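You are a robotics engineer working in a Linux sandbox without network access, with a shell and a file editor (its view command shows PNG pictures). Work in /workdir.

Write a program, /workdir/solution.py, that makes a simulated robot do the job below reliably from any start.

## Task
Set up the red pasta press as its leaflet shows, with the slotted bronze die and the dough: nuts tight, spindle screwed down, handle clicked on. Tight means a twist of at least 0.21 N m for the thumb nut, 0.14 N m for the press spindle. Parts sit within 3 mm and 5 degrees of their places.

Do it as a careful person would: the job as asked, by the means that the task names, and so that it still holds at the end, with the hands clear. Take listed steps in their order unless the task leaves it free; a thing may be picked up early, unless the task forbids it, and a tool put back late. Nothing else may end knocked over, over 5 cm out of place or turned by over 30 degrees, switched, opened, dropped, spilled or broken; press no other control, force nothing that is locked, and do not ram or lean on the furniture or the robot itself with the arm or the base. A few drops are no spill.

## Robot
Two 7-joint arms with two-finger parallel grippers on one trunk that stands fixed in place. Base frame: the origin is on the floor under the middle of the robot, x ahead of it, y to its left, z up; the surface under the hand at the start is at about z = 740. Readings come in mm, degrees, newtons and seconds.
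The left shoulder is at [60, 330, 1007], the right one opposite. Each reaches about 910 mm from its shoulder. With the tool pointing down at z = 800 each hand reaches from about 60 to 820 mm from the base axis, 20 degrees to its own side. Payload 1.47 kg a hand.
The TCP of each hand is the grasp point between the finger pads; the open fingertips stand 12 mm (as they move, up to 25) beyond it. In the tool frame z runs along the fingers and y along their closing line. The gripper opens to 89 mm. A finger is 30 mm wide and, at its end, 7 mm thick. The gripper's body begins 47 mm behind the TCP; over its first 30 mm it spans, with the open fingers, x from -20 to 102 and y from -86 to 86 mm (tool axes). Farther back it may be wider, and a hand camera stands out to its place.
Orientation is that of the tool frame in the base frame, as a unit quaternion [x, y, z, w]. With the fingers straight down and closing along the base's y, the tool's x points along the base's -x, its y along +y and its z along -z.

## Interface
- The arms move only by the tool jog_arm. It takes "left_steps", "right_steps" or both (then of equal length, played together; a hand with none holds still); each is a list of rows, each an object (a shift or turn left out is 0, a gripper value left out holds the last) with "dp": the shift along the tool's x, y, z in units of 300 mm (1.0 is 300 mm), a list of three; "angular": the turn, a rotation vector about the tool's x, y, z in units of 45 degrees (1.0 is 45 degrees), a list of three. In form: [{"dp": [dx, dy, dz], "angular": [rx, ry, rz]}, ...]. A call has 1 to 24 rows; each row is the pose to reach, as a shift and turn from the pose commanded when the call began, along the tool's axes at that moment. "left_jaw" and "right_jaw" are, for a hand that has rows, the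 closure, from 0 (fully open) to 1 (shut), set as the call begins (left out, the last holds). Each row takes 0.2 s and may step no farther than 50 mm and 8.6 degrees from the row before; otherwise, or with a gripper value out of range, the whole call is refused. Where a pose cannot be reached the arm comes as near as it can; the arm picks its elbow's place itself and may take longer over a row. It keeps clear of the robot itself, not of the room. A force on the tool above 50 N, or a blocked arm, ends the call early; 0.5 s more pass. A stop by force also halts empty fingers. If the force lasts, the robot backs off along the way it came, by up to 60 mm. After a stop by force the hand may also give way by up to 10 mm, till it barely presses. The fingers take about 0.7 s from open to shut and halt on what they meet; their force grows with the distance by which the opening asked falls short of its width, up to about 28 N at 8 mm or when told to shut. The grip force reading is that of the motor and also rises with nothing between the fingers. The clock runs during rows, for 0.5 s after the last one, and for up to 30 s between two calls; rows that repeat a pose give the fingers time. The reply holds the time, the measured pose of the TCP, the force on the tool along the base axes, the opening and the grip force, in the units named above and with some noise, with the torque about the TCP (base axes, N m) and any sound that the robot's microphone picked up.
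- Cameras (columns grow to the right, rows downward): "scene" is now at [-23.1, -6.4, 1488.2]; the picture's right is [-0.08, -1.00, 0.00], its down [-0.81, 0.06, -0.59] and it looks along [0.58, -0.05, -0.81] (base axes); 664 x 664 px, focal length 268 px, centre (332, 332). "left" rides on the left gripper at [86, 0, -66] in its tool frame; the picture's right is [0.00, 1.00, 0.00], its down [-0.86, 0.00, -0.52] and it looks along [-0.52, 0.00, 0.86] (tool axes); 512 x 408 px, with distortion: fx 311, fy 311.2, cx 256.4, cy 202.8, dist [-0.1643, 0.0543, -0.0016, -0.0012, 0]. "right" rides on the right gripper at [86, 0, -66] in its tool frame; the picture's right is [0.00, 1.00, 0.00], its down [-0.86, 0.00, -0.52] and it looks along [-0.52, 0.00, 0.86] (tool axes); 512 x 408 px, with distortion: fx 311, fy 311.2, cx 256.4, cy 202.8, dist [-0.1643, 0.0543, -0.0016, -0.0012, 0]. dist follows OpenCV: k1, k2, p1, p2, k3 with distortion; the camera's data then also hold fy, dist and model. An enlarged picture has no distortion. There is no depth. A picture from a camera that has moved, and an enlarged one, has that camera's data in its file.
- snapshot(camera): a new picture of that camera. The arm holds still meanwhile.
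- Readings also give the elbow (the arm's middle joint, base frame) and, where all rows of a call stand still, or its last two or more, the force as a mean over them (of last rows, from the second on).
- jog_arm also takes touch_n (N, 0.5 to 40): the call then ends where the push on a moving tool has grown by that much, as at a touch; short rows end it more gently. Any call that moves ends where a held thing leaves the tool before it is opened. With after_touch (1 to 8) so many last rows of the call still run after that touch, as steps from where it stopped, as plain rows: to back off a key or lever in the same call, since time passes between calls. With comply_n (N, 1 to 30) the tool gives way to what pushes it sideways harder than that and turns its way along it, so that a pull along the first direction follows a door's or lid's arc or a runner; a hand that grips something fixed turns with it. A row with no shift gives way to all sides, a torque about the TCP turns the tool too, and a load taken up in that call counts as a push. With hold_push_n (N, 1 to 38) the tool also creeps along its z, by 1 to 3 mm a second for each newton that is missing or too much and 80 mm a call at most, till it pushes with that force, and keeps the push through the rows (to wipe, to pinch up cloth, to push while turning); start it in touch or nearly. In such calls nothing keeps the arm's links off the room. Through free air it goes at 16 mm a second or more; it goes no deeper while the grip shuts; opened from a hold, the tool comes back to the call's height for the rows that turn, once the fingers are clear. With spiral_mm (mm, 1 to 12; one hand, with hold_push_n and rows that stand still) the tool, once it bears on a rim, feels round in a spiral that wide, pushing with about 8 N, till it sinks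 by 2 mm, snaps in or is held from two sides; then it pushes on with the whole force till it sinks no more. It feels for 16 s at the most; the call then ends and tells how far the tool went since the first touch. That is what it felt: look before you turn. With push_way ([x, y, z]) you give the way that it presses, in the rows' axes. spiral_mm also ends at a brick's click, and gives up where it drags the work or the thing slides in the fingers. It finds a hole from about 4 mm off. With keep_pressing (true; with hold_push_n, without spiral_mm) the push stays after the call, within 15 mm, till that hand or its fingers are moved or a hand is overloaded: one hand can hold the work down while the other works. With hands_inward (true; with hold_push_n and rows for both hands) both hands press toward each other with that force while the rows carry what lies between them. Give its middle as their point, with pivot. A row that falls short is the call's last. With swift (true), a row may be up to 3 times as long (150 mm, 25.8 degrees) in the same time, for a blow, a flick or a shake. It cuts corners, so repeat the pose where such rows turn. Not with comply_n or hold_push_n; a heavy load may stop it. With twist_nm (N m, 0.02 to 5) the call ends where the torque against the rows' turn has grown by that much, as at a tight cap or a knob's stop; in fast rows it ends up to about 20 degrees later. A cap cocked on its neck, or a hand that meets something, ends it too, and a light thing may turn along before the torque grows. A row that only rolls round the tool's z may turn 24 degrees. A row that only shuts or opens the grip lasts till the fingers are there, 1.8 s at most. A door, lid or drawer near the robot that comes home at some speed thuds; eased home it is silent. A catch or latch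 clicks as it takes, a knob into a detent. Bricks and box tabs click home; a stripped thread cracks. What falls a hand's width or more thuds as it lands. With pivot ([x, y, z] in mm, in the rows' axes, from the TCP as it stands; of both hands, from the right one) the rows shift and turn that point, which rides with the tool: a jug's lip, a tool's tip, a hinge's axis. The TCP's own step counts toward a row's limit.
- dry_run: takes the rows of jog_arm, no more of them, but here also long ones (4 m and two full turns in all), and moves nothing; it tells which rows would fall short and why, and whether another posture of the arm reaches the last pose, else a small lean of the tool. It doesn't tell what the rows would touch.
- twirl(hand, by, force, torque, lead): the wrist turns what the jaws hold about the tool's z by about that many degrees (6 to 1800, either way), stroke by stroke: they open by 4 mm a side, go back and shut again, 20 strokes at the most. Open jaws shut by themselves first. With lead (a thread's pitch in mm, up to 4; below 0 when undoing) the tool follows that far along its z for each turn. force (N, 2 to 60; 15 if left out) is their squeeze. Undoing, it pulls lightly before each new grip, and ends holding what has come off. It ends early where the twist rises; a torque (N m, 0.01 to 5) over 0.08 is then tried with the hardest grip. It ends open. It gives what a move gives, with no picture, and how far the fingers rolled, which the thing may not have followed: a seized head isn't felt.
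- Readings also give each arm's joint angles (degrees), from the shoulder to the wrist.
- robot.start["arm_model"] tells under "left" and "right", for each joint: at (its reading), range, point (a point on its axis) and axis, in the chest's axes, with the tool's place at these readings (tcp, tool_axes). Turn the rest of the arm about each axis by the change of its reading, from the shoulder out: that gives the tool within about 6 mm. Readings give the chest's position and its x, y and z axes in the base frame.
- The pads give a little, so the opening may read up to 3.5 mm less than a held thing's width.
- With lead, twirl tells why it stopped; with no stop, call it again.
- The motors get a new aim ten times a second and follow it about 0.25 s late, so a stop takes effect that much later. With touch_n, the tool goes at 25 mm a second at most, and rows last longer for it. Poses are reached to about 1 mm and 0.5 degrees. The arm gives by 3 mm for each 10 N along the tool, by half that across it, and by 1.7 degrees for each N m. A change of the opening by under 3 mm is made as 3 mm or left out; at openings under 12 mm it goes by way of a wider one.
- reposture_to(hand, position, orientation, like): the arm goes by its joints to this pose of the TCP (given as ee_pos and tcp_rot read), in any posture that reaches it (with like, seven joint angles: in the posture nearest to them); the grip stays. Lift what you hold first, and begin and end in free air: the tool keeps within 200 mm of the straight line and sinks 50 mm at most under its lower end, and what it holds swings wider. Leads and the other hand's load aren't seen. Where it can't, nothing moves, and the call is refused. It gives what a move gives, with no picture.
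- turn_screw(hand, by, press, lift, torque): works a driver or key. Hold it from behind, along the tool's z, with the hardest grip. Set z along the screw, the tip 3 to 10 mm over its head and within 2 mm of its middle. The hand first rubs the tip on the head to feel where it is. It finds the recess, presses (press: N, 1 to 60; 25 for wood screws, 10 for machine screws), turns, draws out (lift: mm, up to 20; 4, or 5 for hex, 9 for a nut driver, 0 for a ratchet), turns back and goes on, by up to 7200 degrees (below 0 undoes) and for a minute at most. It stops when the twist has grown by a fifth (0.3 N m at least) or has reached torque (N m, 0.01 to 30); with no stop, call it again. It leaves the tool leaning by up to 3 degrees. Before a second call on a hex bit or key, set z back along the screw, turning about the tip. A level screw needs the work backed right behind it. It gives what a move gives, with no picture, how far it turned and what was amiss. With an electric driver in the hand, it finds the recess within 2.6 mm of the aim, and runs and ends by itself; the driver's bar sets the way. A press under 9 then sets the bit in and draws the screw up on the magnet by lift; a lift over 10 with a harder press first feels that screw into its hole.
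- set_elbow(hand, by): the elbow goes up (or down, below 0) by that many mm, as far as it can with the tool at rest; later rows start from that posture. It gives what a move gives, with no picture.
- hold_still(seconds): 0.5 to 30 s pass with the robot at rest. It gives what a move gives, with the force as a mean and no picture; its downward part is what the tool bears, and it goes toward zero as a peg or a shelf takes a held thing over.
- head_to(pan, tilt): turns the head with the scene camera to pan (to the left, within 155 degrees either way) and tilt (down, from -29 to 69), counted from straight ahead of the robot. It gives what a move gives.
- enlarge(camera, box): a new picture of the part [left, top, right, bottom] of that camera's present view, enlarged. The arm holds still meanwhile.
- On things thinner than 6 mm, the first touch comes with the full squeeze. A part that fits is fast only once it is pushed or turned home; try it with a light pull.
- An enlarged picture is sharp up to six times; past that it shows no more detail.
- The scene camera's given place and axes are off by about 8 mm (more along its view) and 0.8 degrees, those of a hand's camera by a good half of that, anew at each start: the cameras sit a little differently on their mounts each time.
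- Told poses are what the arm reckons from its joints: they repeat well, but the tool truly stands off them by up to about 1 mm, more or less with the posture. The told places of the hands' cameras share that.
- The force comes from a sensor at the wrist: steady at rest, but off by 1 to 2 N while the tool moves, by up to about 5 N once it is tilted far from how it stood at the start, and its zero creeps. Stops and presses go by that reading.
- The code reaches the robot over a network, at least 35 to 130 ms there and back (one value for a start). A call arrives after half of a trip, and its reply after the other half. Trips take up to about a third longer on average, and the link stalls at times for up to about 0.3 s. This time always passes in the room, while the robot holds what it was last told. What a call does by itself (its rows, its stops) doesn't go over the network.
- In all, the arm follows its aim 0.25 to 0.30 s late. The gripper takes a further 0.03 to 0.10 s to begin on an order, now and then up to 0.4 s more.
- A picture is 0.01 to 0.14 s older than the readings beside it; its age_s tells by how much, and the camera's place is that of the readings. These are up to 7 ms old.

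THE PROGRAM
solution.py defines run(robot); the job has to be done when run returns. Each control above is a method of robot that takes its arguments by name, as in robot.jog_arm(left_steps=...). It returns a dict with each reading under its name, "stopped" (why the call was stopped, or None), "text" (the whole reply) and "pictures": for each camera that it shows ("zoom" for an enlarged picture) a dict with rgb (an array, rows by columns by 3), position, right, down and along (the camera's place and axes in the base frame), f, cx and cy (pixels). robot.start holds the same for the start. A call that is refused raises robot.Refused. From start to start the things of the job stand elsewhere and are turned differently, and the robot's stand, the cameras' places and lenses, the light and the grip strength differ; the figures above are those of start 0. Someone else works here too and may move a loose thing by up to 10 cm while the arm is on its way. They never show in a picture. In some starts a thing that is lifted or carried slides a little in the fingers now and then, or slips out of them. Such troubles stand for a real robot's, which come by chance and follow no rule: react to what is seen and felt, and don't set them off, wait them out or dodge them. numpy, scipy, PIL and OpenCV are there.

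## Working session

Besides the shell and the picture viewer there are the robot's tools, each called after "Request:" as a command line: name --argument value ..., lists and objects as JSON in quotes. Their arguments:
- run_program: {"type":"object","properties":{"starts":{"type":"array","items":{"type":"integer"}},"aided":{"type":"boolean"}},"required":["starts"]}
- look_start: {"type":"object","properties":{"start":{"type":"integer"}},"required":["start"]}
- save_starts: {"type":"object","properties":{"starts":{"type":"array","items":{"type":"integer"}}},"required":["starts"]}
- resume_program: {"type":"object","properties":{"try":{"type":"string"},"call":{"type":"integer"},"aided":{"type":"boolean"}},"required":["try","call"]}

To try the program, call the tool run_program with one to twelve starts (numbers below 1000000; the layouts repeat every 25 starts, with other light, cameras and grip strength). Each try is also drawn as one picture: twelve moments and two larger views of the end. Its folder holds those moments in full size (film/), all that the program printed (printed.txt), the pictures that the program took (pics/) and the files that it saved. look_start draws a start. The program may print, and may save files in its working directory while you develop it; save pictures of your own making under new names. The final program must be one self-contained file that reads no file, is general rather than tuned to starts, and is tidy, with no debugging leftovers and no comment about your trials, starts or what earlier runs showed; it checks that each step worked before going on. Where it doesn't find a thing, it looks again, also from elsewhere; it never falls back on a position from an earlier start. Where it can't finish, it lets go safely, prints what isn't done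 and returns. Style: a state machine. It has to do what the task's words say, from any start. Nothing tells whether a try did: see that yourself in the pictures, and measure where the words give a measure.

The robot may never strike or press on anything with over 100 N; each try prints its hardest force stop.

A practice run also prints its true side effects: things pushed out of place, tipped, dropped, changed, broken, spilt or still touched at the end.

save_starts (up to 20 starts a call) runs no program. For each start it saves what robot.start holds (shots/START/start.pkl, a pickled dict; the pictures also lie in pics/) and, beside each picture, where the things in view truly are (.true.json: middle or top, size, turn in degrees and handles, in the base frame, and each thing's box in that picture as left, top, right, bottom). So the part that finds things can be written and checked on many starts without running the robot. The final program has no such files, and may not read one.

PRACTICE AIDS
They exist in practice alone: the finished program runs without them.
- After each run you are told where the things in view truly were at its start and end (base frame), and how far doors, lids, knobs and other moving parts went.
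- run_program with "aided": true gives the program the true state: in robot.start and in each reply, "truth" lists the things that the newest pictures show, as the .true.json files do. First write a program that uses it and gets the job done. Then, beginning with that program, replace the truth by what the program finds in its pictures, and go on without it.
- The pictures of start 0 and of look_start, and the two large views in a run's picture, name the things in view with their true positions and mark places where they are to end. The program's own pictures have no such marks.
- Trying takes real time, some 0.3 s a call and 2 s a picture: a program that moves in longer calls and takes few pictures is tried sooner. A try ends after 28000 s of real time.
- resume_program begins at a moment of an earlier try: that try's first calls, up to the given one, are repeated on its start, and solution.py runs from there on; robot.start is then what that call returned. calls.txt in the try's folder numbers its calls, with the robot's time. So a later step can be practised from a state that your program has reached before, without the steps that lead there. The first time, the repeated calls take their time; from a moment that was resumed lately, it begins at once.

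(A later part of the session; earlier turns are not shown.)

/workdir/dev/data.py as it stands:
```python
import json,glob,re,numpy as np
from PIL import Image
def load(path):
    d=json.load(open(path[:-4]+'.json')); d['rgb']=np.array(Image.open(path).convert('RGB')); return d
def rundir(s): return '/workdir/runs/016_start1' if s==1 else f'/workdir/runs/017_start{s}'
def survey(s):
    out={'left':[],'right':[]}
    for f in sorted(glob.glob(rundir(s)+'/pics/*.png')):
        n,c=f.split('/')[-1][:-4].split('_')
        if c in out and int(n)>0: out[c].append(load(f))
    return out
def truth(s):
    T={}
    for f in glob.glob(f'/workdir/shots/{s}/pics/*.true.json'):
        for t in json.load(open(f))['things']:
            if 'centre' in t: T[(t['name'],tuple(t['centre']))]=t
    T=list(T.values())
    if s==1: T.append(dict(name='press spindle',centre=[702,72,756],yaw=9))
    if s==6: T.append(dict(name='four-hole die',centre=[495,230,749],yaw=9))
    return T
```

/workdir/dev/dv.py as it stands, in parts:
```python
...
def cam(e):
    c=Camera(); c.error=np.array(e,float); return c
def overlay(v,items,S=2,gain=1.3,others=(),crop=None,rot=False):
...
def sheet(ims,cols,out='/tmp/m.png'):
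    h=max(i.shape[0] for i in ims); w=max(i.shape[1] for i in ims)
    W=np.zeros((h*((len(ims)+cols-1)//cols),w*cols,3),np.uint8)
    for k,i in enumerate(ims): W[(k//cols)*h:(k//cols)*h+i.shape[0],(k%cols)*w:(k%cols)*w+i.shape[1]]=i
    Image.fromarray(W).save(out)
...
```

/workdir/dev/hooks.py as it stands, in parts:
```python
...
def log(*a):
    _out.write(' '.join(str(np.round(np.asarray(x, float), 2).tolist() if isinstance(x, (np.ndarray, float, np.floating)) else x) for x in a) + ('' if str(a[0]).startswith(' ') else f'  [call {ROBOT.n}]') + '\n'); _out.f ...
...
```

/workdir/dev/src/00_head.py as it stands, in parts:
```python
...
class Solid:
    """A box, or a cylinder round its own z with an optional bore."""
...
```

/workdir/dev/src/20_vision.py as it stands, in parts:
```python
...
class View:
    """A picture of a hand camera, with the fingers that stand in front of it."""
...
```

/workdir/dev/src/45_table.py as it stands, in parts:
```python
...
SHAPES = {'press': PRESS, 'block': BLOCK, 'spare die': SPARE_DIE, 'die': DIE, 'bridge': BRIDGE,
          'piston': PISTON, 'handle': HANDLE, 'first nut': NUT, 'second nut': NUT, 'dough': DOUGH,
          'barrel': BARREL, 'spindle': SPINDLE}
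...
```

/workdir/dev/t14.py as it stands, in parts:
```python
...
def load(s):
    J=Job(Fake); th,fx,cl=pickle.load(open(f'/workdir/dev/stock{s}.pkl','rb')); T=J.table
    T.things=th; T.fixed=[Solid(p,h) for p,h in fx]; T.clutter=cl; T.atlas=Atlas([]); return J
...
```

Request:
run_program --starts '[0,1,2,4,5,7]'

```text
start 0: the program ran to its end; ended at 1482 s after 794 calls; force stops 0; side effects: pp nut1 on the floor; picture: runs/019_start0/film.png
truly, at the start (base frame, mm): slotted bronze die middle [590.0, 172.0, 749.0], turned 7.0 degrees; press barrel middle [673.0, 192.0, 777.0], turned -169.0 degrees; pasta dough middle [717.0, 64.0, 765.0], turned -72.0 degrees; press piston middle [477.0, 146.0, 754.0], turned 152.0 degrees; press bridge middle [377.0, -6.0, 747.0], turned 24.0 degrees; thumb nut middle [566.0, -137.0, 773.0], turned 100.0 degrees; thumb nut middle [577.0, -196.0, 773.0], turned 100.0 degrees; press spindle middle [476.0, -170.0, 752.0], turned -179.0 degrees; press handle middle [709.0, -141.0, 781.0], turned -80.0 degrees; four-hole die middle [495.0, 230.0, 749.0], turned -90.0 degrees; smoked duck chunk middle [499.0, 324.0, 762.0], turned 87.0 degrees; smoked duck chunk middle [573.0, 324.0, 762.0], turned 77.0 degrees; press parts block middle [640.0, -154.0, 758.0], turned -80.0 degrees
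truly, at the end (base frame, mm): press barrel middle [639.0, 41.0, 859.0], turned 150.0 degrees; press piston middle [639.0, 42.0, 897.0], turned 141.0 degrees; press bridge middle [639.0, 40.0, 922.0], turned -90.0 degrees; thumb nut middle [640.0, 95.0, 936.0], turned 118.0 degrees; press spindle middle [476.0, -170.0, 752.0], turned -179.0 degrees; press handle middle [709.0, -141.0, 781.0], turned -80.0 degrees; press parts block middle [640.0, -154.0, 758.0], turned -80.0 degrees; napkin middle [682.0, -353.0, 757.0], its own corners [[725.0, -327.0, 741.0], [776.0, -390.0, 741.0], [659.0, -418.0, 741.0], [615.0, -265.0, 741.0]], 27% lying open; smoked duck chunk middle [499.0, 324.0, 762.0], turned 87.0 degrees; smoked duck chunk middle [536.0, 376.0, 762.0], turned -103.0 degrees; smoked duck chunk middle [573.0, 324.0, 762.0], turned 77.0 degrees; four-hole die middle [495.0, 230.0, 749.0], turned -90.0 degrees; smoked duck chunk middle [610.0, 376.0, 762.0], turned 104.0 degrees; pasta press leaflet middle [865.0, 44.0, 873.0], turned -89.0 degrees; narrow walnut board middle [610.0, 350.0, 745.0], turned -90.0 degrees
280 dough: it has shifted in the fingers
436 piston: it does not go in
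560 piston: it does not go in
684 bridge: it is not where it was
862 first nut: the fingers did not shut on it
1227 second nut: it is not to be seen
1290 second nut: it is not to be seen
1387 second nut: it is not to be seen
1481 second nut: it is not to be seen
1481 Not done: second nut, spindle, handle

start 1: the program ran to its end; ended at 422 s after 234 calls; force stops 0; side effects: none; picture: runs/019_start1/film.png
truly, at the start (base frame, mm): slotted bronze die middle [620.0, 190.0, 749.0], turned -179.0 degrees; press barrel middle [421.0, 50.0, 777.0], turned -94.0 degrees; pasta dough middle [719.0, 142.0, 765.0], turned 8.0 degrees; press piston middle [407.0, -58.0, 754.0], turned 47.0 degrees; press bridge middle [517.0, 80.0, 747.0], turned 112.0 degrees; thumb nut middle [584.0, -82.0, 773.0], turned 79.0 degrees; thumb nut middle [573.0, -141.0, 773.0], turned 79.0 degrees; press handle middle [716.0, -139.0, 781.0], turned -101.0 degrees; four-hole die middle [495.0, 230.0, 749.0], turned -90.0 degrees
truly, at the end (base frame, mm): press barrel middle [641.0, 40.0, 859.0], turned -95.0 degrees; pasta dough middle [426.0, 108.0, 759.0], turned 44.0 degrees; press piston middle [407.0, -58.0, 754.0], turned 47.0 degrees; press bridge middle [517.0, 80.0, 747.0], turned 112.0 degrees; thumb nut middle [584.0, -82.0, 773.0], turned 79.0 degrees; thumb nut middle [573.0, -141.0, 773.0], turned 79.0 degrees; press spindle middle [352.0, 151.0, 752.0], turned -12.0 degrees; press handle middle [716.0, -139.0, 781.0], turned -101.0 degrees; four-hole die middle [495.0, 230.0, 749.0], turned -90.0 degrees; smoked duck chunk middle [499.0, 324.0, 762.0], turned 87.0 degrees; press parts block middle [647.0, -125.0, 758.0], turned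 -101.0 degrees; smoked duck chunk middle [536.0, 376.0, 762.0], turned -103.0 degrees; narrow walnut board middle [610.0, 350.0, 745.0], turned -90.0 degrees; halved shallot middle [721.0, 324.0, 760.0], turned -170.0 degrees
400 dough: it has shifted in the fingers
422 Not done: dough, piston, bridge, first nut, second nut, spindle, handle

start 2: the program ran to its end; ended at 395 s after 154 calls; force stops 0; side effects: none; picture: runs/019_start2/film.png
truly, at the start (base frame, mm): slotted bronze die middle [590.0, 261.0, 749.0], turned 119.0 degrees; press barrel middle [710.0, 255.0, 777.0], turned -84.0 degrees; pasta dough middle [458.0, -141.0, 765.0], turned 155.0 degrees; press piston middle [558.0, 67.0, 754.0], turned 86.0 degrees; press bridge middle [432.0, 214.0, 747.0], turned -89.0 degrees; thumb nut middle [551.0, -56.0, 773.0], turned 89.0 degrees; thumb nut middle [549.0, -116.0, 773.0], turned 89.0 degrees; press spindle middle [484.0, 54.0, 752.0], turned 88.0 degrees; press handle middle [690.0, -89.0, 781.0], turned -91.0 degrees; four-hole die middle [495.0, 280.0, 749.0], turned -90.0 degrees
truly, at the end (base frame, mm): slotted bronze die middle [641.0, 90.0, 823.0], turned 69.0 degrees; press barrel middle [710.0, 255.0, 777.0], turned -84.0 degrees; pasta dough middle [458.0, -141.0, 765.0], turned 155.0 degrees; press piston middle [558.0, 67.0, 754.0], turned 86.0 degrees; press bridge middle [432.0, 214.0, 747.0], turned -89.0 degrees; thumb nut middle [551.0, -56.0, 773.0], turned 89.0 degrees; thumb nut middle [549.0, -116.0, 773.0], turned 89.0 degrees; press spindle middle [484.0, 54.0, 752.0], turned 88.0 degrees; press handle middle [690.0, -89.0, 781.0], turned -91.0 degrees; napkin middle [682.0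, -303.0, 757.0], its own corners [[725.0, -277.0, 741.0], [776.0, -340.0, 741.0], [659.0, -368.0, 741.0], [615.0, -215.0, 741.0]], 27% lying open; press parts block middle [620.0, -87.0, 758.0], turned -91.0 degrees; smoked duck chunk middle [499.0, 374.0, 762.0], turned 87.0 degrees; smoked duck chunk middle [536.0, 426.0, 762.0], turned -103.0 degrees; four-hole die middle [495.0, 280.0, 749.0], turned -90.0 degrees; smoked duck chunk middle [573.0, 374.0, 762.0], turned 77.0 degrees; smoked duck chunk middle [610.0, 426.0, 762.0], turned 104.0 degrees
133 die: it does not sit right
197 die: there is no clear way
296 die: there is no clear way
395 die: there is no clear way
395 Not done: die, barrel, dough, piston, bridge, first nut, second nut, spindle, handle

start 4: the program ran to its end; ended at 442 s after 196 calls; force stops 0; side effects: none; picture: runs/019_start4/film.png
truly, at the start (base frame, mm): slotted bronze die middle [678.0, 184.0, 749.0], turned -78.0 degrees; press barrel middle [754.0, 184.0, 777.0], turned -94.0 degrees; pasta dough middle [571.0, 113.0, 765.0], turned -114.0 degrees; press piston middle [563.0, 18.0, 754.0], turned 116.0 degrees; press bridge middle [500.0, -66.0, 747.0], turned -176.0 degrees; thumb nut middle [604.0, -140.0, 773.0], turned 78.0 degrees; thumb nut middle [591.0, -198.0, 773.0], turned 78.0 degrees; press spindle middle [509.0, -152.0, 752.0], turned 136.0 degrees; press handle middle [734.0, -199.0, 781.0], turned -102.0 degrees; four-hole die middle [545.0, 180.0, 749.0], turned -90.0 degrees; smoked duck chunk middle [549.0, 274.0, 762.0], turned 87.0 degrees
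truly, at the end (base frame, mm): slotted bronze die middle [690.0, -10.0, 823.0], turned 141.0 degrees; press barrel middle [796.0, -161.0, 767.0], turned -13.0 degrees; pasta dough middle [571.0, 113.0, 765.0], turned -114.0 degrees; press piston middle [563.0, 18.0, 754.0], turned 116.0 degrees; press bridge middle [500.0, -66.0, 747.0], turned -176.0 degrees; thumb nut middle [604.0, -140.0, 773.0], turned 78.0 degrees; thumb nut middle [591.0, -198.0, 773.0], turned 78.0 degrees; press spindle middle [509.0, -152.0, 752.0], turned 136.0 degrees; press handle middle [437.0, 57.0, 755.0], turned -120.0 degrees; four-hole die middle [545.0, 180.0, 749.0], turned -90.0 degrees; smoked duck chunk middle [549.0, 274.0, 762.0], turned 87.0 degrees; smoked duck chunk middle [586.0, 326.0, 762.0], turned -103.0 degrees
212 barrel: it does not sit right
273 barrel: it is not to be seen
434 barrel: no hand can get at it
442 barrel: the arm fell short
442 Not done: barrel, dough, piston, bridge, first nut, second nut, spindle, handle

start 5: the program ran to its end; ended at 614 s after 254 calls; force stops 0; side effects: none; picture: runs/019_start5/film.png
truly, at the start (base frame, mm): slotted bronze die middle [387.0, -38.0, 749.0], turned -27.0 degrees; press barrel middle [709.0, 76.0, 777.0], turned -27.0 degrees; pasta dough middle [573.0, 97.0, 765.0], turned 24.0 degrees; press piston middle [493.0, -299.0, 754.0], turned -5.0 degrees; press bridge middle [512.0, -63.0, 747.0], turned -66.0 degrees; thumb nut middle [581.0, -214.0, 773.0], turned 78.0 degrees; thumb nut middle [568.0, -272.0, 773.0], turned 78.0 degrees; press spindle middle [734.0, -15.0, 752.0], turned -14.0 degrees; press handle middle [712.0, -273.0, 781.0], turned -102.0 degrees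; four-hole die middle [495.0, 130.0, 749.0], turned -90.0 degrees; smoked duck chunk middle [499.0, 224.0, 762.0], turned 87.0 degrees; smoked duck chunk middle [573.0, 224.0, 762.0], turned 77.0 degrees; smoked duck chunk middle [536.0, 276.0, 762.0], turned -103.0 degrees
truly, at the end (base frame, mm): slotted bronze die middle [640.0, -59.0, 823.0], turned 56.0 degrees; press barrel middle [641.0, -60.0, 859.0], turned -58.0 degrees; pasta dough middle [572.0, 99.0, 765.0], turned 26.0 degrees; press piston middle [493.0, -299.0, 754.0], turned -5.0 degrees; press bridge middle [512.0, -63.0, 747.0], turned -66.0 degrees; thumb nut middle [581.0, -214.0, 773.0], turned 78.0 degrees; thumb nut middle [568.0, -272.0, 773.0], turned 78.0 degrees; press spindle middle [734.0, -15.0, 752.0], turned -14.0 degrees; press handle middle [712.0, -273.0, 781.0], turned -102.0 degrees; four-hole die middle [495.0, 130.0, 749.0], turned -90.0 degrees; pasta press leaflet middle [871.0, -35.0, 873.0], turned -90.0 degrees; smoked duck chunk middle [573.0, 224.0, 762.0], turned 77.0 degrees; halved shallot middle [647.0, 224.0, 760.0], turned 90.0 degrees; smoked duck chunk middle [499.0, 224.0, 762.0], turned 87.0 degrees; halved shallot middle [721.0, 224.0, 760.0], turned -170.0 degrees; narrow walnut board middle [610.0, 250.0, 745.0], turned -90.0 degrees
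118 die: it has shifted in the fingers
175 die: it is not where it was
391 dough: the fingers did not shut on it
505 dough: stopped in row 4 (right hand): the held thing left the tool; the commanded pose is now the measured one
610 dough: the arm fell short
614 dough: the arm fell short
614 Not done: dough, piston, bridge, first nut, second nut, spindle, handle

start 7: the program ran to its end; ended at 713 s after 323 calls; force stops 0; side effects: none; picture: runs/019_start7/film.png
truly, at the start (base frame, mm): slotted bronze die middle [577.0, 155.0, 749.0], turned -86.0 degrees; press barrel middle [626.0, 54.0, 777.0], turned 144.0 degrees; pasta dough middle [708.0, 109.0, 765.0], turned 153.0 degrees; press piston middle [499.0, -168.0, 754.0], turned 110.0 degrees; press bridge middle [435.0, -61.0, 747.0], turned 20.0 degrees; thumb nut middle [585.0, -190.0, 773.0], turned 90.0 degrees; thumb nut middle [585.0, -250.0, 773.0], turned 90.0 degrees; press spindle middle [429.0, -233.0, 752.0], turned -170.0 degrees; press handle middle [725.0, -220.0, 781.0], turned -90.0 degrees; smoked duck chunk middle [499.0, 224.0, 762.0], turned 87.0 degrees; four-hole die middle [495.0, 130.0, 749.0], turned -90.0 degrees; smoked duck chunk middle [536.0, 276.0, 762.0], turned -103.0 degrees; smoked duck chunk middle [573.0, 224.0, 762.0], turned 77.0 degrees
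truly, at the end (base frame, mm): press barrel middle [641.0, -59.0, 859.0], turned 123.0 degrees; press piston middle [641.0, -59.0, 896.0], turned 119.0 degrees; press bridge middle [434.0, -77.0, 754.0], turned -7.0 degrees; thumb nut middle [585.0, -190.0, 773.0], turned 90.0 degrees; thumb nut middle [585.0, -250.0, 773.0], turned 90.0 degrees; press spindle middle [429.0, -233.0, 752.0], turned -170.0 degrees; press handle middle [725.0, -220.0, 781.0], turned -90.0 degrees; press parts block middle [655.0, -220.0, 758.0], turned -90.0 degrees; napkin middle [682.0, -453.0, 757.0], its own corners [[725.0, -427.0, 741.0], [776.0, -490.0, 741.0], [660.0, -518.0, 741.0], [616.0, -365.0, 741.0]], 27% lying open; pasta press leaflet middle [868.0, -35.0, 873.0], turned -89.0 degrees; smoked duck chunk middle [536.0, 276.0, 762.0], turned -103.0 degrees; smoked duck chunk middle [499.0, 224.0, 762.0], turned 87.0 degrees; smoked duck chunk middle [573.0, 224.0, 762.0], turned 77.0 degrees; smoked duck chunk middle [610.0, 276.0, 762.0], turned 104.0 degrees; small enamel pan middle [610.0, 450.0, 762.0], turned -90.0 degrees
116 die: stopped in row 17 (left hand): the held thing left the tool; the commanded pose is now the measured one
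384 piston: it has shifted in the fingers
449 bridge: stopped in row 11 (right hand): the held thing left the tool; the commanded pose is now the measured one
518 bridge: no hand can get at it
616 bridge: no hand can get at it
713 bridge: no hand can get at it
713 Not done: bridge, first nut, second nut, spindle, handle
```

```bash
cd /workdir; ls runs/019_start0; cat > dev/lg.sh <<'E'
#!/bin/bash
f=$(find /workdir/runs/$1 -name log.txt | head -1); grep -v '^  found' $f | sed 's/\.0\([], ]\)/\1/g; s/, /,/g' | cut -c1-${2:-190}
E
chmod +x dev/lg.sh; dev/lg.sh 019_start0 | head -150
```

```text
calls.txt
film
film.png
log.txt
pics
printed.txt
rec.pkl
solution.py
0 survey die  [call 0]
  cameras [1.84,5.75,-2.57,0.3,-0.32,-0.06] [2.56,2.11,2.26,0.13,0.3,-0.19] [638.97,40.11,740] 90.12
61.9 make_room die  [call 32]
61.9 choose die  [call 32]
   plan die left seat cost 0 0.01 1.7 w 50 66 66 [589,172,770,0,-0,161] [639,40,844,0,0,120]
61.9 fetch die  [call 32]
   look 0.37 [0.38,-0.34,0] [0,0,0]
   grasp 0.68 w 48.3 27.8 [-0.6,-0.1,0.3]
110.5 seat die  [call 41]
   in hand 0.28 [0.97,0.74,-0.51] [0.11,-0.42,0] w 48.3 [-0.1,0.1,-2.3]
   seat (0,0) [0.11,-0.46] True short 0.81 [0.3,-0.2,-1.9]
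128.3 fasten die  [call 51]
128.3 check die  [call 51]
   check 0.28 [0.27,-0.46,0] -0.0
130.3 choose die  [call 54]
   plan barrel left seat cost 0 0.01 0.08 w 50 66 66 [671,191,799,0,-0,171] [639,40,881,0,0,130]
130.3 fetch barrel  [call 54]
   look 0.27 [0.6,0.02,-0] [-0,-0,0]
   grasp 0.31 w 48.6 27.9 [0.8,0.6,2]
143.4 seat barrel  [call 61]
   in hand 0.25 [-0.45,0.29,0.53] [0.02,2.23,-0] w 48.6 [0.2,-0.3,-2.5]
   seat (0,0) [0.27,0.33] True short 0.4 [0,-0.4,-1.6]
161.6 fasten barrel  [call 71]
161.6 check barrel  [call 71]
   check 0.26 [0.86,0.44,-0] 0.0
163.6 choose barrel  [call 74]
   plan dough left seat cost 0 4.35 0.01 w 39 55 55 [715,64,796,0,-0,161] [640,40,924,0,0,150]
163.6 fetch dough  [call 74]
   look 0.22 [0.26,-0.44,-0] [0,-0,0]
   grasp 1.1 w 35 3.4 [1.2,-0.8,2.8]
177.9 seat dough  [call 81]
   in hand 0.16 [-6.4,-0.08,8.22] [0.01,9.57,-0] w 35 [0,-0.1,-0.6]
183.7 rethink dough  [call 85]
183.7 seat dough  [call 85]
   in hand 0.16 [-1.63,0.24,4.75] [-0.06,-0.09,0.01] w 35 [0,-0.1,-0.7]
188.8 rethink dough  [call 88]
188.8 seat dough  [call 88]
   in hand 0.16 [-0.52,-0.12,1.78] [-0.07,-0.1,0.01] w 35 [0,-0.1,-0.6]
   seat (0,0) [-0.15,-0.14] True short 18.2 [0.1,0.4,0.4]
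   in hand 0.16 [0.21,0.28,-0.85] [-0.09,-0.23,0.02] w 35 [0,-0.1,-0.6]
   seat (1.2,0) [-0.49,-0.08] True short 18.03 [-0.1,0.3,0.5]
   in hand 0.16 [-1.04,-0.17,0.29] [-0.07,-0.29,0.01] w 35 [-0.1,0,-0.7]
   seat (-1.2,0) [-0.29,-0.17] True short 16.65 [0.1,0.2,0.3]
   in hand 0.16 [1.68,0.34,0.91] [-0.01,1.64,0] w 34.6 [0.1,-0.2,-0.4]
   seat (0,1.2) [-0.51,-0.01] True short 15.12 [-0.1,-0.4,-0.4]
   in hand 0.17 [1.75,-0.35,-1.42] [0.11,1.65,-0.02] w 34.6 [0.3,-0.4,-0.5]
   seat (0,-1.2) [-0.38,-0.3] True short 16.18 [0.2,-0.2,-0.4]
   in hand 0.16 [-0.34,-0.17,0.47] [0.13,1.53,-0.03] w 34.6 [-0.1,-0.2,-0.4]
   seat (2.4,0) [-0.16,-0.12] True short 14.54 [0.2,-0.1,-0.3]
   in hand 0.17 [-0.38,-0.07,0.76] [0.11,0.95,-0.03] w 34.6 [0,-0.1,-0.4]
   seat (-2.4,0) [-0.21,-0.38] True short 13.94 [-0.1,0,0]
   in hand 0.16 [-0.34,-0.04,0.04] [0.1,0.78,-0.03] w 34.6 [0.1,-0.2,-0.4]
   seat (1.5,1.5) [-0.24,-0.46] True short 13.98 [0.1,-0.1,-0.4]
   in hand 0.16 [1.11,-0.05,-3.1] [0.07,1.11,-0.02] w 34.6 [0.2,-0.2,-0.4]
   seat (-1.5,-1.5) [-0.14,-0.3] True short 16.6 [-0.2,0.1,0.8]
   in hand 0.18 [0.29,0.21,-2.19] [-0.02,11.22,0.01] w 34.6 [0,-0.4,-0.4]
271 rethink dough  [call 154]
271 seat dough  [call 154]
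   in hand 0.15 [4.96,0.27,-11.68] [-0.06,1.95,0.03] w 34.6 [-0.2,0,0]
279.8 rethink dough  [call 158]
  !! dough: it has shifted in the fingers
279.8 recover dough  [call 158]
281.4 put_down dough  [call 159]
   in hand 0.21 [-6.76,-0.09,12] [0.01,-1.62,-0.01] w 34.6 [-0.3,-0.7,0.2]
302.3 make_room dough  [call 169]
302.3 choose dough  [call 169]
   plan dough left seat cost 0 0.01 0.01 w 39 55 55 [350,116,796,0,0,140] [640,40,924,0,0,150]
302.3 fetch dough  [call 169]
   look 0.26 [5.58,-4.94,-0] [0,-0,0.01]
   grasp 0.16 w 34.6 2.6 [0.4,-0.1,0.6]
314.3 seat dough  [call 176]
   in hand 0.12 [-1.22,0.22,2.73] [-0.02,-0.14,0] w 34.6 [0.2,-0.1,-0.4]
   seat (0,0) [-0.39,0.04] False short 0.07 [0.1,-0.2,-0.3]
330.9 fasten dough  [call 184]
330.9 check dough  [call 184]
   check 0.14 [1.4,-2.5,-0] -0.0
332.7 choose dough  [call 187]
   plan piston left seat cost 0 0.01 0.01 w 20 36 36 [476,146,783,-0,-0,161] [640,40,925,0,0,150]
332.7 fetch piston  [call 187]
   look 0.38 [-0.05,-0.26,0] [0,0,-0]
   grasp 0.38 w 19.8 27.9 [-0.1,0,0.4]
345 seat piston  [call 194]
   in hand 0.23 [0.07,0.39,0.4] [0.02,-0.74,-0] w 19.8 [0,-0.1,0]
   seat (0,0) [-0.58,-0.17] True short 8.21 [0.3,0.1,-0.2]
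   in hand 0.24 [-0.19,0.02,-0.06] [0.05,-0.36,0] w 19.8 [0,-0.1,-0.3]
   seat (1.2,0) [-0.68,-0.19] True short 8.06 [0.3,0.1,-1.3]
   in hand 0.23 [0.08,0.06,-0.03] [0.05,-1.57,0] w 19.8 [-0.1,0,-0.4]
   seat (-1.2,0) [-0.86,-0.31] True short 7.82 [-0.8,0.8,0.7]
   in hand 0.22 [0.27,0.02,-0.12] [0.02,-0.15,0] w 19.8 [0.1,0.1,-0.5]
   seat (0,1.2) [-0.43,-0.58] True short 7.96 [0,0.6,-0.3]
   in hand 0.22 [-0.01,0,0.18] [0.05,0.49,0] w 19.8 [-0.1,0,-0.4]
   seat (0,-1.2) [-1.06,-0.94] True short 8.87 [-0.3,0.4,0.5]
   in hand 0.22 [-0.22,0,0.03] [0,-0.24,0] w 19.8 [-0.1,-0.1,-0.4]
   seat (2.4,0) [-1.47,-0.55] True short 6.13 [-0.2,0.2,-2.3]
   in hand 0.24 [0.12,0.09,-0.23] [0.02,-0.54,0] w 19.8 [0.1,0.2,-0.2]
   seat (-2.4,0) [-2.14,-0.03] True short 13.48 [-0.3,0.4,0.7]
   in hand 0.22 [0.12,-0.18,0.1] [-0,0.25,-0] w 19.8 [0,0.3,-0.5]
   seat (1.5,1.5) [-2.19,-0] True short 7.29 [1.3,0.1,-0.6]
   in hand 0.23 [-0.15,-0.01,-0.06] [0.01,0.27,0] w 19.8 [0.1,0.1,-0.6]
   seat (-1.5,-1.5) [-1.92,-0.45] True short 12.62 [-0.2,0.3,-0.9]
   in hand 0.21 [-0.02,0.07,-0.02] [-0.06,0.27,-0] w 19.8 [-0.1,0.3,-0.4]
   seat (1.5,-1.5) [-0.26,-0.53] True short 8.24 [0.1,-0.3,-0.2]
   in hand 0.22 [-0.18,-0,0.58] [-0.03,1.15,-0] w 19.8 [-0.1,0,-0.3]
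   seat (-1.5,1.5) [-0.87,1.25] True short 13.53 [0.1,0.3,0.6]
  !! piston: it does not go in
436.5 recover piston  [call 271]
437.7 put_down piston  [call 272]
   in hand 0.36 [0.25,0.13,-0.45] [0.04,-0.58,0] w 19.8 [-0.1,0.2,-0.4]
454.6 make_room piston  [call 282]
454.6 choose piston  [call 282]
   plan piston left seat cost 0 0.01 0.01 w 20 36 36 [382,132,783,0,0,150] [640,40,925,0,0,150]
454.6 fetch piston  [call 282]
   look 0.38 [-0.03,0.83,0] [0,0,0]
   grasp 0.5 w 19.8 28.2 [-0.2,0.3,0.3]
464.9 seat piston  [call 289]
   in hand 0.24 [-0.01,0.38,0.57] [0.07,-0.91,0] w 19.8 [0,0.2,-0.2]
   seat (0,0) [-0.79,0.99] True short 9.33 [0.1,0.2,0.1]
   in hand 0.23 [-0.25,0.08,0.2] [0.04,-0.32,0] w 19.8 [-0.3,0.3,-0.3]
   seat (1.2,0) [-1.19,1.16] True short 6.43 [0.3,0,-1.9]
   in hand 0.25 [-0.15,0.1,-0.03] [0.06,0.02,0] w 19.8 [0,0.2,-0.5]
   seat (-1.2,0) [-1.59,0.95] True short 7.65 [0.4,0,-1]
   in hand 0.23 [0.01,0.11,-0.11] [0.04,0.01,0] w 19.8 [-0.3,0.3,-0.5]
   seat (0,1.2) [-0.36,0.09] True short 8.07 [0.3,0.4,-0.9]
   in hand 0.23 [0.25,0.02,-0.06] [0.04,-0.13,0] w 19.8 [0,0.5,-0.3]
   seat (0,-1.2) [-0.69,-0.87] True short 7.73 [-0.5,0.4,-0.5]
   in hand 0.24 [0.13,-0.13,0.03] [0.02,-0.07,0] w 19.8 [0.1,0.2,-0.3]
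   seat (2.4,0) [-0.14,-0.52] True short 8.11 [0.6,-0.4,-0.3]
   in hand 0.23 [-0.13,-0.27,-0.22] [0.01,-0.25,0] w 19.8 [-0.1,0,-0.7]
   seat (-2.4,0) [-2.06,0.31] True short 7.52 [0,0,-0.6]
   in hand 0.23 [-0.23,0.17,0.31] [0.02,0.21,0] w 19.8 [-0.3,0.3,-0.7]
   seat (1.5,1.5) [-0.25,-0.3] True short 6.41 [0.2,0.3,-2.5]
   in hand 0.23 [-0.17,-0.25,0.31] [0.01,0.4,0] w 19.8 [0.1,0.5,-0.5]
   seat (-1.5,-1.5) [-1.55,-0.35] True short 7.8 [-0.4,0.4,0.3]
   in hand 0.23 [0.21,0.36,-0.3] [0,-0.07,0] w 19.8 [-0.2,0.1,-0.4]
   seat (1.5,-1.5) [-0.07,0.27] True short 8.11 [0,-0.2,-0.4]
   in hand 0.22 [0.03,-0.03,-0.17] [0,-0.31,-0] w 19.8 [0,0.3,-0.4]
   seat (-1.5,1.5) [-0.04,0.82] True short 13.37 [-0.3,0.3,0.3]
  !! piston: it does not go in
560.3 recover piston  [call 368]
561.5 put_down piston  [call 369]
   in hand 0.35 [0.18,0.33,-0.2] [0.01,-0.22,0] w 19.8 [-0.2,0.2,-0.3]
578.3 make_room piston  [call 379]
578.3 choose piston  [call 379]
   plan piston left seat cost 0.52 0.01 0.01 w 20 36 36 [382,132,783,0,0,150] [640,40,925,0,0,150]
578.3 fetch piston  [call 379]
   look 0.38 [1.08,0.09,0] [0,0,0]
   grasp 0.75 w 19.8 28.4 [0.2,0.2,0.6]
588.3 seat piston  [call 386]
   in hand 0.24 [-0.7,0.85,0.61] [0.03,-0.22,-0] w 19.8 [0.3,0.2,-0.3]
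   seat (0,0) [0,-0.76] True short 8.1 [-0.5,0.6,0.3]
```

```bash
cd /workdir; dev/lg.sh 019_start0 170 | tail -n +151 | grep -v 'in hand 0.2' | awk 'NR<200' | cut -c1-150 | sed -n '1,95p'
```

```text
   seat (1.2,0) [-0.29,-0.61] True short 6.59 [-0.1,0.2,-2.6]
   seat (-1.2,0) [-0.94,-0.29] True short 8.19 [-0.2,0.5,-1.5]
   seat (0,1.2) [-0.1,-0.49] True short 8.46 [0.6,0.2,-2]
   seat (0,-1.2) [-0.99,-1.01] True short 8.71 [0.3,0.2,0.4]
   seat (2.4,0) [-1.04,-0.39] True short 7.02 [0.5,-0.1,-0.9]
   seat (-2.4,0) [-1.93,0.01] True short 13.62 [0,0.1,0.4]
   seat (1.5,1.5) [-1.81,-0.14] True short 8.21 [1.7,0.3,-0.8]
   seat (-1.5,-1.5) [-1.68,-0.55] True short 13.31 [-0.6,0.4,0.3]
   seat (1.5,-1.5) [-1.92,-0.22] True short 0.18 [0.1,0.2,0.3]
676.5 fasten piston  [call 459]
676.5 check piston  [call 459]
   check 0.3 [-1.72,1.53,0] 0.0
678.3 choose piston  [call 462]
   plan bridge left seat cost 0 0.23 0.21 w 28 44 44 [376,-6,767,0,-0,204] [639,40,942,0,0,90]
678.3 fetch bridge  [call 462]
   look -0 [-4.44,5.77,0] [0,-0,0.06]
  !! bridge: it is not where it was
683.5 recover bridge  [call 465]
686.5 survey bridge  [call 467]
  in press 0.01 [0.19,0.04,-0.76] [0.03,0.02,1]
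749.6 make_room bridge  [call 499]
749.6 choose bridge  [call 499]
   plan bridge left seat cost 0 0.2 0.21 w 28 44 44 [373,46,767,0,-0,198] [639,40,942,0,0,90]
749.6 fetch bridge  [call 499]
   look 0.36 [0.65,0.62,-0] [0,-0,-0.04]
   grasp 0.95 w 28.1 27.7 [-0.1,0.2,-0.1]
795.2 seat bridge  [call 508]
   in hand 0.33 [1.29,1.41,-0.08] [0.16,-0.14,-0.23] w 28.1 [0.1,0,-1.3]
   seat (0,0) [-0.25,-0.76] True short -0.11 [0.3,0.4,0.2]
815.8 fasten bridge  [call 518]
815.8 check bridge  [call 518]
   check 0.33 [-0.35,-1.09,0] -0.01
817.6 choose bridge  [call 521]
   plan first nut left seat cost 0.5 0.55 0.54 w 28 44 44 [574,-194,795,-6,-5,130] [636,96,965,-3,-8,160]
817.6 fetch first nut  [call 521]
   look 0.4 [0.21,0.18,-0] [0,0,0]
   grasp 0.35 w 28.1 27.7 [-0.2,0.1,-0.1]
830.1 seat first nut  [call 528]
   in hand 0.14 [-1.99,0.25,2.01] [0.02,-1.19,0] w 28.1 [0.1,0.6,-0.7]
   seat (0,0) [0.58,-0.11] True short 1.67 [-0.3,0.7,-0.5]
846.2 fasten first nut  [call 538]
846.2 screw first nut  [call 538]
   screw left 0 0 300 [639,95,956,-0,-0,300]
   grasp 0.76 w 7.2 28 [1,0.3,0]
  !! first nut: the fingers did not shut on it
862.5 recover first nut  [call 545]
865.4 survey first nut  [call 547]
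  in press 0 [-0.24,-1.08,13.12] [0.02,-0.03,1]
929.2 make_room first nut  [call 579]
929.2 choose first nut  [call 579]
   plan first nut left seat cost 0 0.01 0.01 w 28 44 44 [565,-137,793,-0,-0,140] [639,95,963,0,0,160]
929.2 fetch first nut  [call 579]
   look 0.4 [0.37,-0.12,-0] [0,0,0]
   grasp 0.38 w 27.7 27.1 [0.3,0,0]
979.4 seat first nut  [call 588]
   seat (0,0) [0.42,-0.46] True short 3.1 [0.3,0.3,0]
   seat (1.2,0) [0.17,-0.26] True short 1.76 [-0.4,0.5,-0.2]
1002.3 fasten first nut  [call 605]
1002.3 screw first nut  [call 605]
   screw left 0.04 0 300 [638,95,956,-0,-0,310]
   grasp 1.59 w 27.4 28 [2.7,1.1,0.1]
   stroke 294.59 False 196 [2.7,1.1,0.1] [-0.03,-0.04,0.03] -> [5.2,0.1,0.7] [-0.04,-0.13,0.03] heard: thudheard: thud,thud
   stroke 294.23 False 194.98 [2.5,1.2,-0.2] [-0.02,-0.02,0] -> [5.8,-0.8,0] [-0.07,-0.16,0.04] heard: thudheard: thud,thud
   stroke 294.33 False 193.96 [2.7,1.2,0] [-0.03,-0.05,0.02] -> [5.9,-1.5,0] [0.02,-0.03,0.03] heard: thudheard: thud,thud
   stroke 294.47 False 192.93 [1.8,2.3,0.3] [-0.01,0.05,0] -> [4.4,0.2,0] [-0.09,-0.09,0.02] heard: thudheard: thud,thud
   stroke 293.87 False 191.91 [1.6,2.1,0.2] [0.01,-0.05,0] -> [4.2,0.9,0.4] [-0.11,-0.11,0.01] heard: thudheard: thud,thud
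   stroke 294.21 False 190.89 [2.8,1,0.1] [-0.01,-0.03,0.03] -> [6.8,0.6,0.2] [-0.04,-0.11,0.02] heard: thudheard: thud,thud
   stroke 293.73 False 189.87 [3.6,1.6,0.1] [-0.04,-0.04,0.02] -> [4.2,1.7,0.8] [-0.05,0.02,0.03] heard: thudheard: thud,thud
   stroke 116.51 True 189 [2.8,1.2,0.2] [-0.03,-0.04,0] -> [1.8,0.3,0.4] [0.06,0.04,-0.26] heard: thudheard: thud,thud
1225.5 check first nut  [call 690]
   check 0.42 [0.79,0.04,0] -0.0
1227.3 choose first nut  [call 693]
  !! second nut: it is not to be seen
1227.3 recover second nut  [call 693]
1230.1 survey second nut  [call 695]
  in press 0 [-1.54,-3.08,12.86] [0.01,0.03,1]
1290.5 make_room second nut  [call 726]
1290.5 choose second nut  [call 726]
  !! second nut: it is not to be seen
1290.5 recover second nut  [call 726]
1323.2 survey second nut  [call 728]
  in press 0 [4.89,0.52,11.18] [-0.03,-0.01,1]
1387 make_room second nut  [call 760]
1387 choose second nut  [call 760]
  !! second nut: it is not to be seen
1387 recover second nut  [call 760]
1417.8 survey second nut  [call 762]
  in press 0 [2.76,-0.76,9.25] [0.06,0.06,1]
1481.4 make_room second nut  [call 794]
1481.4 choose second nut  [call 794]
  !! second nut: it is not to be seen
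1481.4 give_up second nut  [call 794]
  !! Not done: second nut,spindle,handle
```

```bash
cd /workdir; for s in 1 2 4; do echo "=== $s"; dev/lg.sh 019_start$s 230 | grep -v -E 'fasten|choose|make_room' | cut -c1-200; done | awk 'NR<135'
```

```text
=== 1
0 survey die  [call 0]
  cameras [2.4,2.74,3.87,-0.43,-0.46,0.37] [-2.83,-1.43,-8.98,-0.36,0.14,0.27] [639.44,40.43,740] 89.86
   plan spindle left put_down cost 4 0.62 0.75 w 14 30 30 [714,56,787,5,-3,205] [354,135,788,-6,9,150]
62.7 fetch spindle  [call 32]
   look 0.26 [0.11,-1.26,0] [-0,-0,-0.16]
   grasp 0.49 w 13.9 27.7 [0.3,-0.6,0.4]
112.5 put_down spindle  [call 41]
   in hand 0.26 [-0.06,0,-2.49] [0.1,-0.03,-0.06] w 13.9 [0.3,-0.3,-0.8]
   plan die left seat cost 0 0.01 1.7 w 50 66 66 [620,191,770,0,-0,170] [639,40,844,0,0,120]
134.1 fetch die  [call 52]
   look 0.37 [-0.1,-0.73,0] [0,0,-0]
   grasp 0.72 w 48.4 28.1 [-0.2,-0.4,0.2]
149.5 seat die  [call 60]
   in hand 0.29 [-0.28,0.28,-1.35] [0.09,-0.11,0] w 48.4 [0.3,-0.1,-2.8]
   seat (0,0) [-0.61,0.25] True short 1.66 [0,-0.2,-1.9]
167.8 check die  [call 70]
   check 0.34 [-0.71,0.63,0] -0.0
   plan barrel right seat cost 0 0.01 0.06 w 50 66 66 [420,52,799,0,0,231] [639,41,881,-0,0,230]
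169.9 fetch barrel  [call 73]
   look 0.26 [0.51,-0.68,-0] [0,-0,0]
   grasp 0.42 w 48.4 28 [-0.8,0.7,0.4]
189.6 seat barrel  [call 83]
   in hand 0.24 [-0.37,-1.05,-0.01] [-0.18,0.25,-0] w 48.4 [-0.4,-0.3,-2.2]
   seat (0,0) [0.57,0.02] True short -0.38 [-0.3,0.3,-2.2]
207.5 check barrel  [call 93]
   check 0.23 [1.6,0.66,-0] 0.0
   plan dough left seat cost 0 0.01 0.01 w 39 55 55 [719,143,796,0,0,160] [640,42,924,0,0,150]
209.6 fetch dough  [call 96]
   look 0.28 [-0.73,-0.33,-0] [0,-0,0]
   text: ['t: 226.9',"left joints allow a turn about the tool's z of: [180,-200]",'stopped in row 4 (left hand): the held thing left the tool; the commanded pose is now the measured one']
   grasp 0.61 w 34.8 2.5 [0.2,-0.1,-0.2]
230.3 seat dough  [call 106]
   in hand 0.16 [-7.74,-0.27,13.31] [0.09,1.06,-0] w 34.8 [0.2,-0.4,-0.9]
237.1 rethink dough  [call 110]
237.1 seat dough  [call 110]
   in hand 0.16 [-1.38,0.5,3.63] [0.04,-1.64,-0] w 34.8 [0.1,-0.1,-0.9]
240.2 rethink dough  [call 113]
240.2 seat dough  [call 113]
   in hand 0.17 [0.61,-0.1,-1.77] [0.05,1.32,-0] w 34.8 [0.2,-0.2,-1]
   seat (0,0) [-0.89,-0.03] True short 13.81 [-0.3,-0.2,-0.2]
   in hand 0.17 [0.44,0.08,-1.09] [0.03,1.25,-0] w 34.8 [0.4,-0.2,-0.9]
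   seat (1.2,0) [-1.04,-0.16] True short 14.04 [0.6,-0.3,-0.7]
   in hand 0.17 [0.42,-0.12,3.02] [0.02,-0.68,-0] w 34.8 [0.2,0,-0.7]
   seat (-1.2,0) [-0.98,0.07] True short 10.72 [0.1,0.3,0.1]
   in hand 0.17 [0.34,0.04,0.2] [0.02,-0.55,-0] w 34.8 [0.4,-0.3,-1]
   seat (0,1.2) [-1,0.04] True short 9.46 [0.1,-0.3,-0.6]
   in hand 0.18 [0.67,-0.04,-1.46] [0.03,-0.44,-0] w 34.8 [0.1,-0.1,-1]
   seat (0,-1.2) [-0.8,0.19] True short 9.85 [-0.2,-0.2,-0.5]
   in hand 0.18 [0.49,0.05,-0.91] [0.01,0.21,0] w 34.8 [0.1,0,-1]
   seat (2.4,0) [-0.99,-0.1] True short 8.86 [0.2,0,-1.1]
   in hand 0.19 [1.42,0.02,-1.17] [-0.01,0.07,0] w 34.8 [0.3,-0.4,-1]
   seat (-2.4,0) [-0.93,-0.02] True short 11.12 [0.1,-0.2,0.2]
   in hand 0.16 [-0.08,-0.09,0.67] [0.01,-1.08,0] w 34.8 [0.3,0.1,-1]
   seat (1.5,1.5) [-0.93,0.06] True short 7.65 [-0.3,0.3,-0.4]
   in hand 0.19 [0.82,0.2,-1.33] [0.08,-0.99,0] w 34.8 [0,-0.1,-0.8]
   seat (-1.5,-1.5) [-0.81,-0.24] True short 8.94 [0.3,-0.1,-0.9]
   in hand 0.16 [1.17,-0.08,-4.68] [0.04,0.03,0] w 34.8 [0.5,-0.3,-0.9]
329.9 rethink dough  [call 179]
329.9 seat dough  [call 179]
   in hand 0.18 [1.05,0.06,-1.34] [0.07,0.69,0] w 34.8 [0.3,0,-0.6]
   seat (0,0) [-0.78,-0.58] True short 2.82 [-0.3,-0.1,-0.5]
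   in hand 0.16 [4.49,0.14,5.5] [-0.03,11.13,0] w 34.8 [-0.1,-0.1,-0.7]
343.1 rethink dough  [call 189]
343.1 seat dough  [call 189]
   in hand 0.16 [5.42,0.52,10.18] [-0.06,11.23,0.02] w 34.8 [0.4,-0.4,-0.7]
348.2 rethink dough  [call 192]
348.2 seat dough  [call 192]
   in hand 0.13 [9.22,-0.1,11.74] [-0.05,-0.6,0.02] w 34.8 [0.1,-0.2,-1]
351.5 rethink dough  [call 195]
351.5 seat dough  [call 195]
   in hand 0.18 [10.23,-0.12,-5.79] [-0.02,11.28,0.01] w 34.8 [-0.3,-0.1,-0.8]
360.8 rethink dough  [call 199]
360.8 seat dough  [call 199]
   in hand 0.12 [2.27,0.21,-4.06] [0.03,-0.12,-0.02] w 34.8 [0.2,-0.1,-0.8]
363.8 rethink dough  [call 202]
363.8 seat dough  [call 202]
   in hand 0.13 [-12.76,-0.2,1.97] [-0.03,-20.56,0.01] w 34.8 [0,0.1,-0.6]
366.2 rethink dough  [call 205]
366.2 seat dough  [call 205]
   in hand 0.17 [7.08,-0.08,0.42] [-0.14,12.14,0.05] w 34.8 [0,0.1,-0.7]
369.6 rethink dough  [call 208]
369.6 seat dough  [call 208]
   in hand 0.16 [9.11,0.08,-1.33] [0.07,18.49,-0.04] w 34.8 [0,0.1,-0.7]
372.9 rethink dough  [call 211]
372.9 seat dough  [call 211]
   in hand 0.15 [-10.31,-0.06,8.25] [-0.01,-11.48,0.01] w 34.8 [0,-0.3,-0.7]
382.6 rethink dough  [call 215]
382.6 seat dough  [call 215]
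   in hand 0.12 [0.78,0.21,-9.27] [-0.03,-9.58,0.01] w 34.8 [0,-0.1,-1]
391.6 rethink dough  [call 219]
391.6 seat dough  [call 219]
   in hand 0.18 [-13.02,-0.12,-1.68] [-0.05,-21.7,0.01] w 34.8 [0.3,-0.1,-0.5]
400.2 rethink dough  [call 223]
  !! dough: it has shifted in the fingers
400.2 recover dough  [call 223]
401.9 put_down dough  [call 224]
   in hand 0.13 [-7.79,-0.3,5.22] [-0.11,-9.54,-0.01] w 34.8 [0.3,-0.2,-0.6]
   plan dough left seat cost 0 0.01 0.01 w 39 55 55 [412,56,796,0,0,140] [640,42,924,0,0,150]
421.6 fetch dough  [call 234]
421.6 give_up dough  [call 234]
  !! Not done: dough,piston,bridge,first nut,second nut,spindle,handle
=== 2
0 survey die  [call 0]
  cameras [-7.92,0.81,2.71,0.22,0.22,0.01] [2.57,-0.68,4.76,0.42,-0.17,0.05] [640.43,91.46,740] 89.99
   plan die left seat cost 0 0.01 1.71 w 50 66 66 [590,262,770,0,-0,171] [640,91,844,0,0,120]
64.3 fetch die  [call 32]
   look 0.42 [-0.07,0.1,0] [0,0,0]
   grasp 0.54 w 48.8 28.5 [0.4,0,0.1]
112.2 seat die  [call 40]
   in hand 0.31 [-0.86,-1.04,-0.29] [-0,-0.28,-0] w 48.8 [-0.2,-0.2,-2.7]
   seat (0,0) [0.68,0.26] True short 0.67 [0.1,0.1,-2.6]
130.9 check die  [call 50]
   check 0.03 [1.55,0.27,0] 0.0
  !! die: it does not sit right
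133 recover die  [call 53]
136.1 survey die  [call 55]
  in press 0.27 [0.68,0.2,-0.12] [-0.01,-0.01,1]
196.9 check die  [call 86]
   route 35 35 -0.98
  !! die: there is no clear way
196.9 recover die  [call 86]
229.8 survey die  [call 88]
  in press 0.26 [0.63,-0.24,-0.08] [-0.01,-0,1]
295.9 check die  [call 120]
   route 35 35 -0.98
  !! die: there is no clear way
295.9 recover die  [call 120]
328.6 survey die  [call 122]
  in press 0.27 [0.73,0.1,0.06] [-0,-0.01,1]
395 check die  [call 154]
   route 35 35 -0.98
  !! die: there is no clear way
395 give_up die  [call 154]
```

```bash
cd /workdir/dev; export OMP_NUM_THREADS=1; cat > rec.py <<'E'
from dv import *
import zlib,functools
def solids(l): return [Solid(*x) for x in l]
@functools.lru_cache(None)
def pics(run):
    out={}
    for f in sorted(glob.glob(f'/workdir/runs/{run}/pics/*.png')):
        out[zlib.crc32(np.array(Image.open(f).convert('RGB')).tobytes())]=f
    return out
def records(run,state=None,name=None,first=True):
    R=pickle.load(open(f'/workdir/runs/{run}/rec.pkl','rb')); out=[]; seen=set()
    for r in R:
        if (state and r['state'] not in state.split(',')) or (name and r['name'] not in name.split(',')): continue
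        k=(r['views'][0][0],r['state'],r['name'])
        if first and k in seen: continue
        seen.add(k); r['run']=run; out.append(r)
    return out
def views(r):
    vs=[]
    for h,e,c,f in r['views']:
        C=cam(e); C.cast=c; v=View(data.load(pics(r['run'])[h]),C,solids(f)); v.file=pics(r['run'])[h]; vs.append(v)
    return vs
def draw(r,T=None,k=-1,S=1,gain=1.0,label=''):
    v=views(r)[k]; im=np.ascontiguousarray(overlay(v,[(SHAPES[r['name']],r['out'] if T is None else T)],S,gain,solids(r['others'])))
    cv2.putText(im,f"{r['run'][4:]} {r['state'][:7]} {r['t']:.0f} {label}",(4,16),0,.55,(0,255,255),1,cv2.LINE_AA); return im
E
cat > t19.py <<'E'
from rec import *
a=records('019_start0','measure_grip','dough'); b=records('019_start1','measure_grip','dough')
sheet([draw(r) for r in [a[0],a[2],a[3],a[-1],b[0],b[2],b[3],b[14]]],4)
E
python3 t19.py
```

```text
(no output)
```

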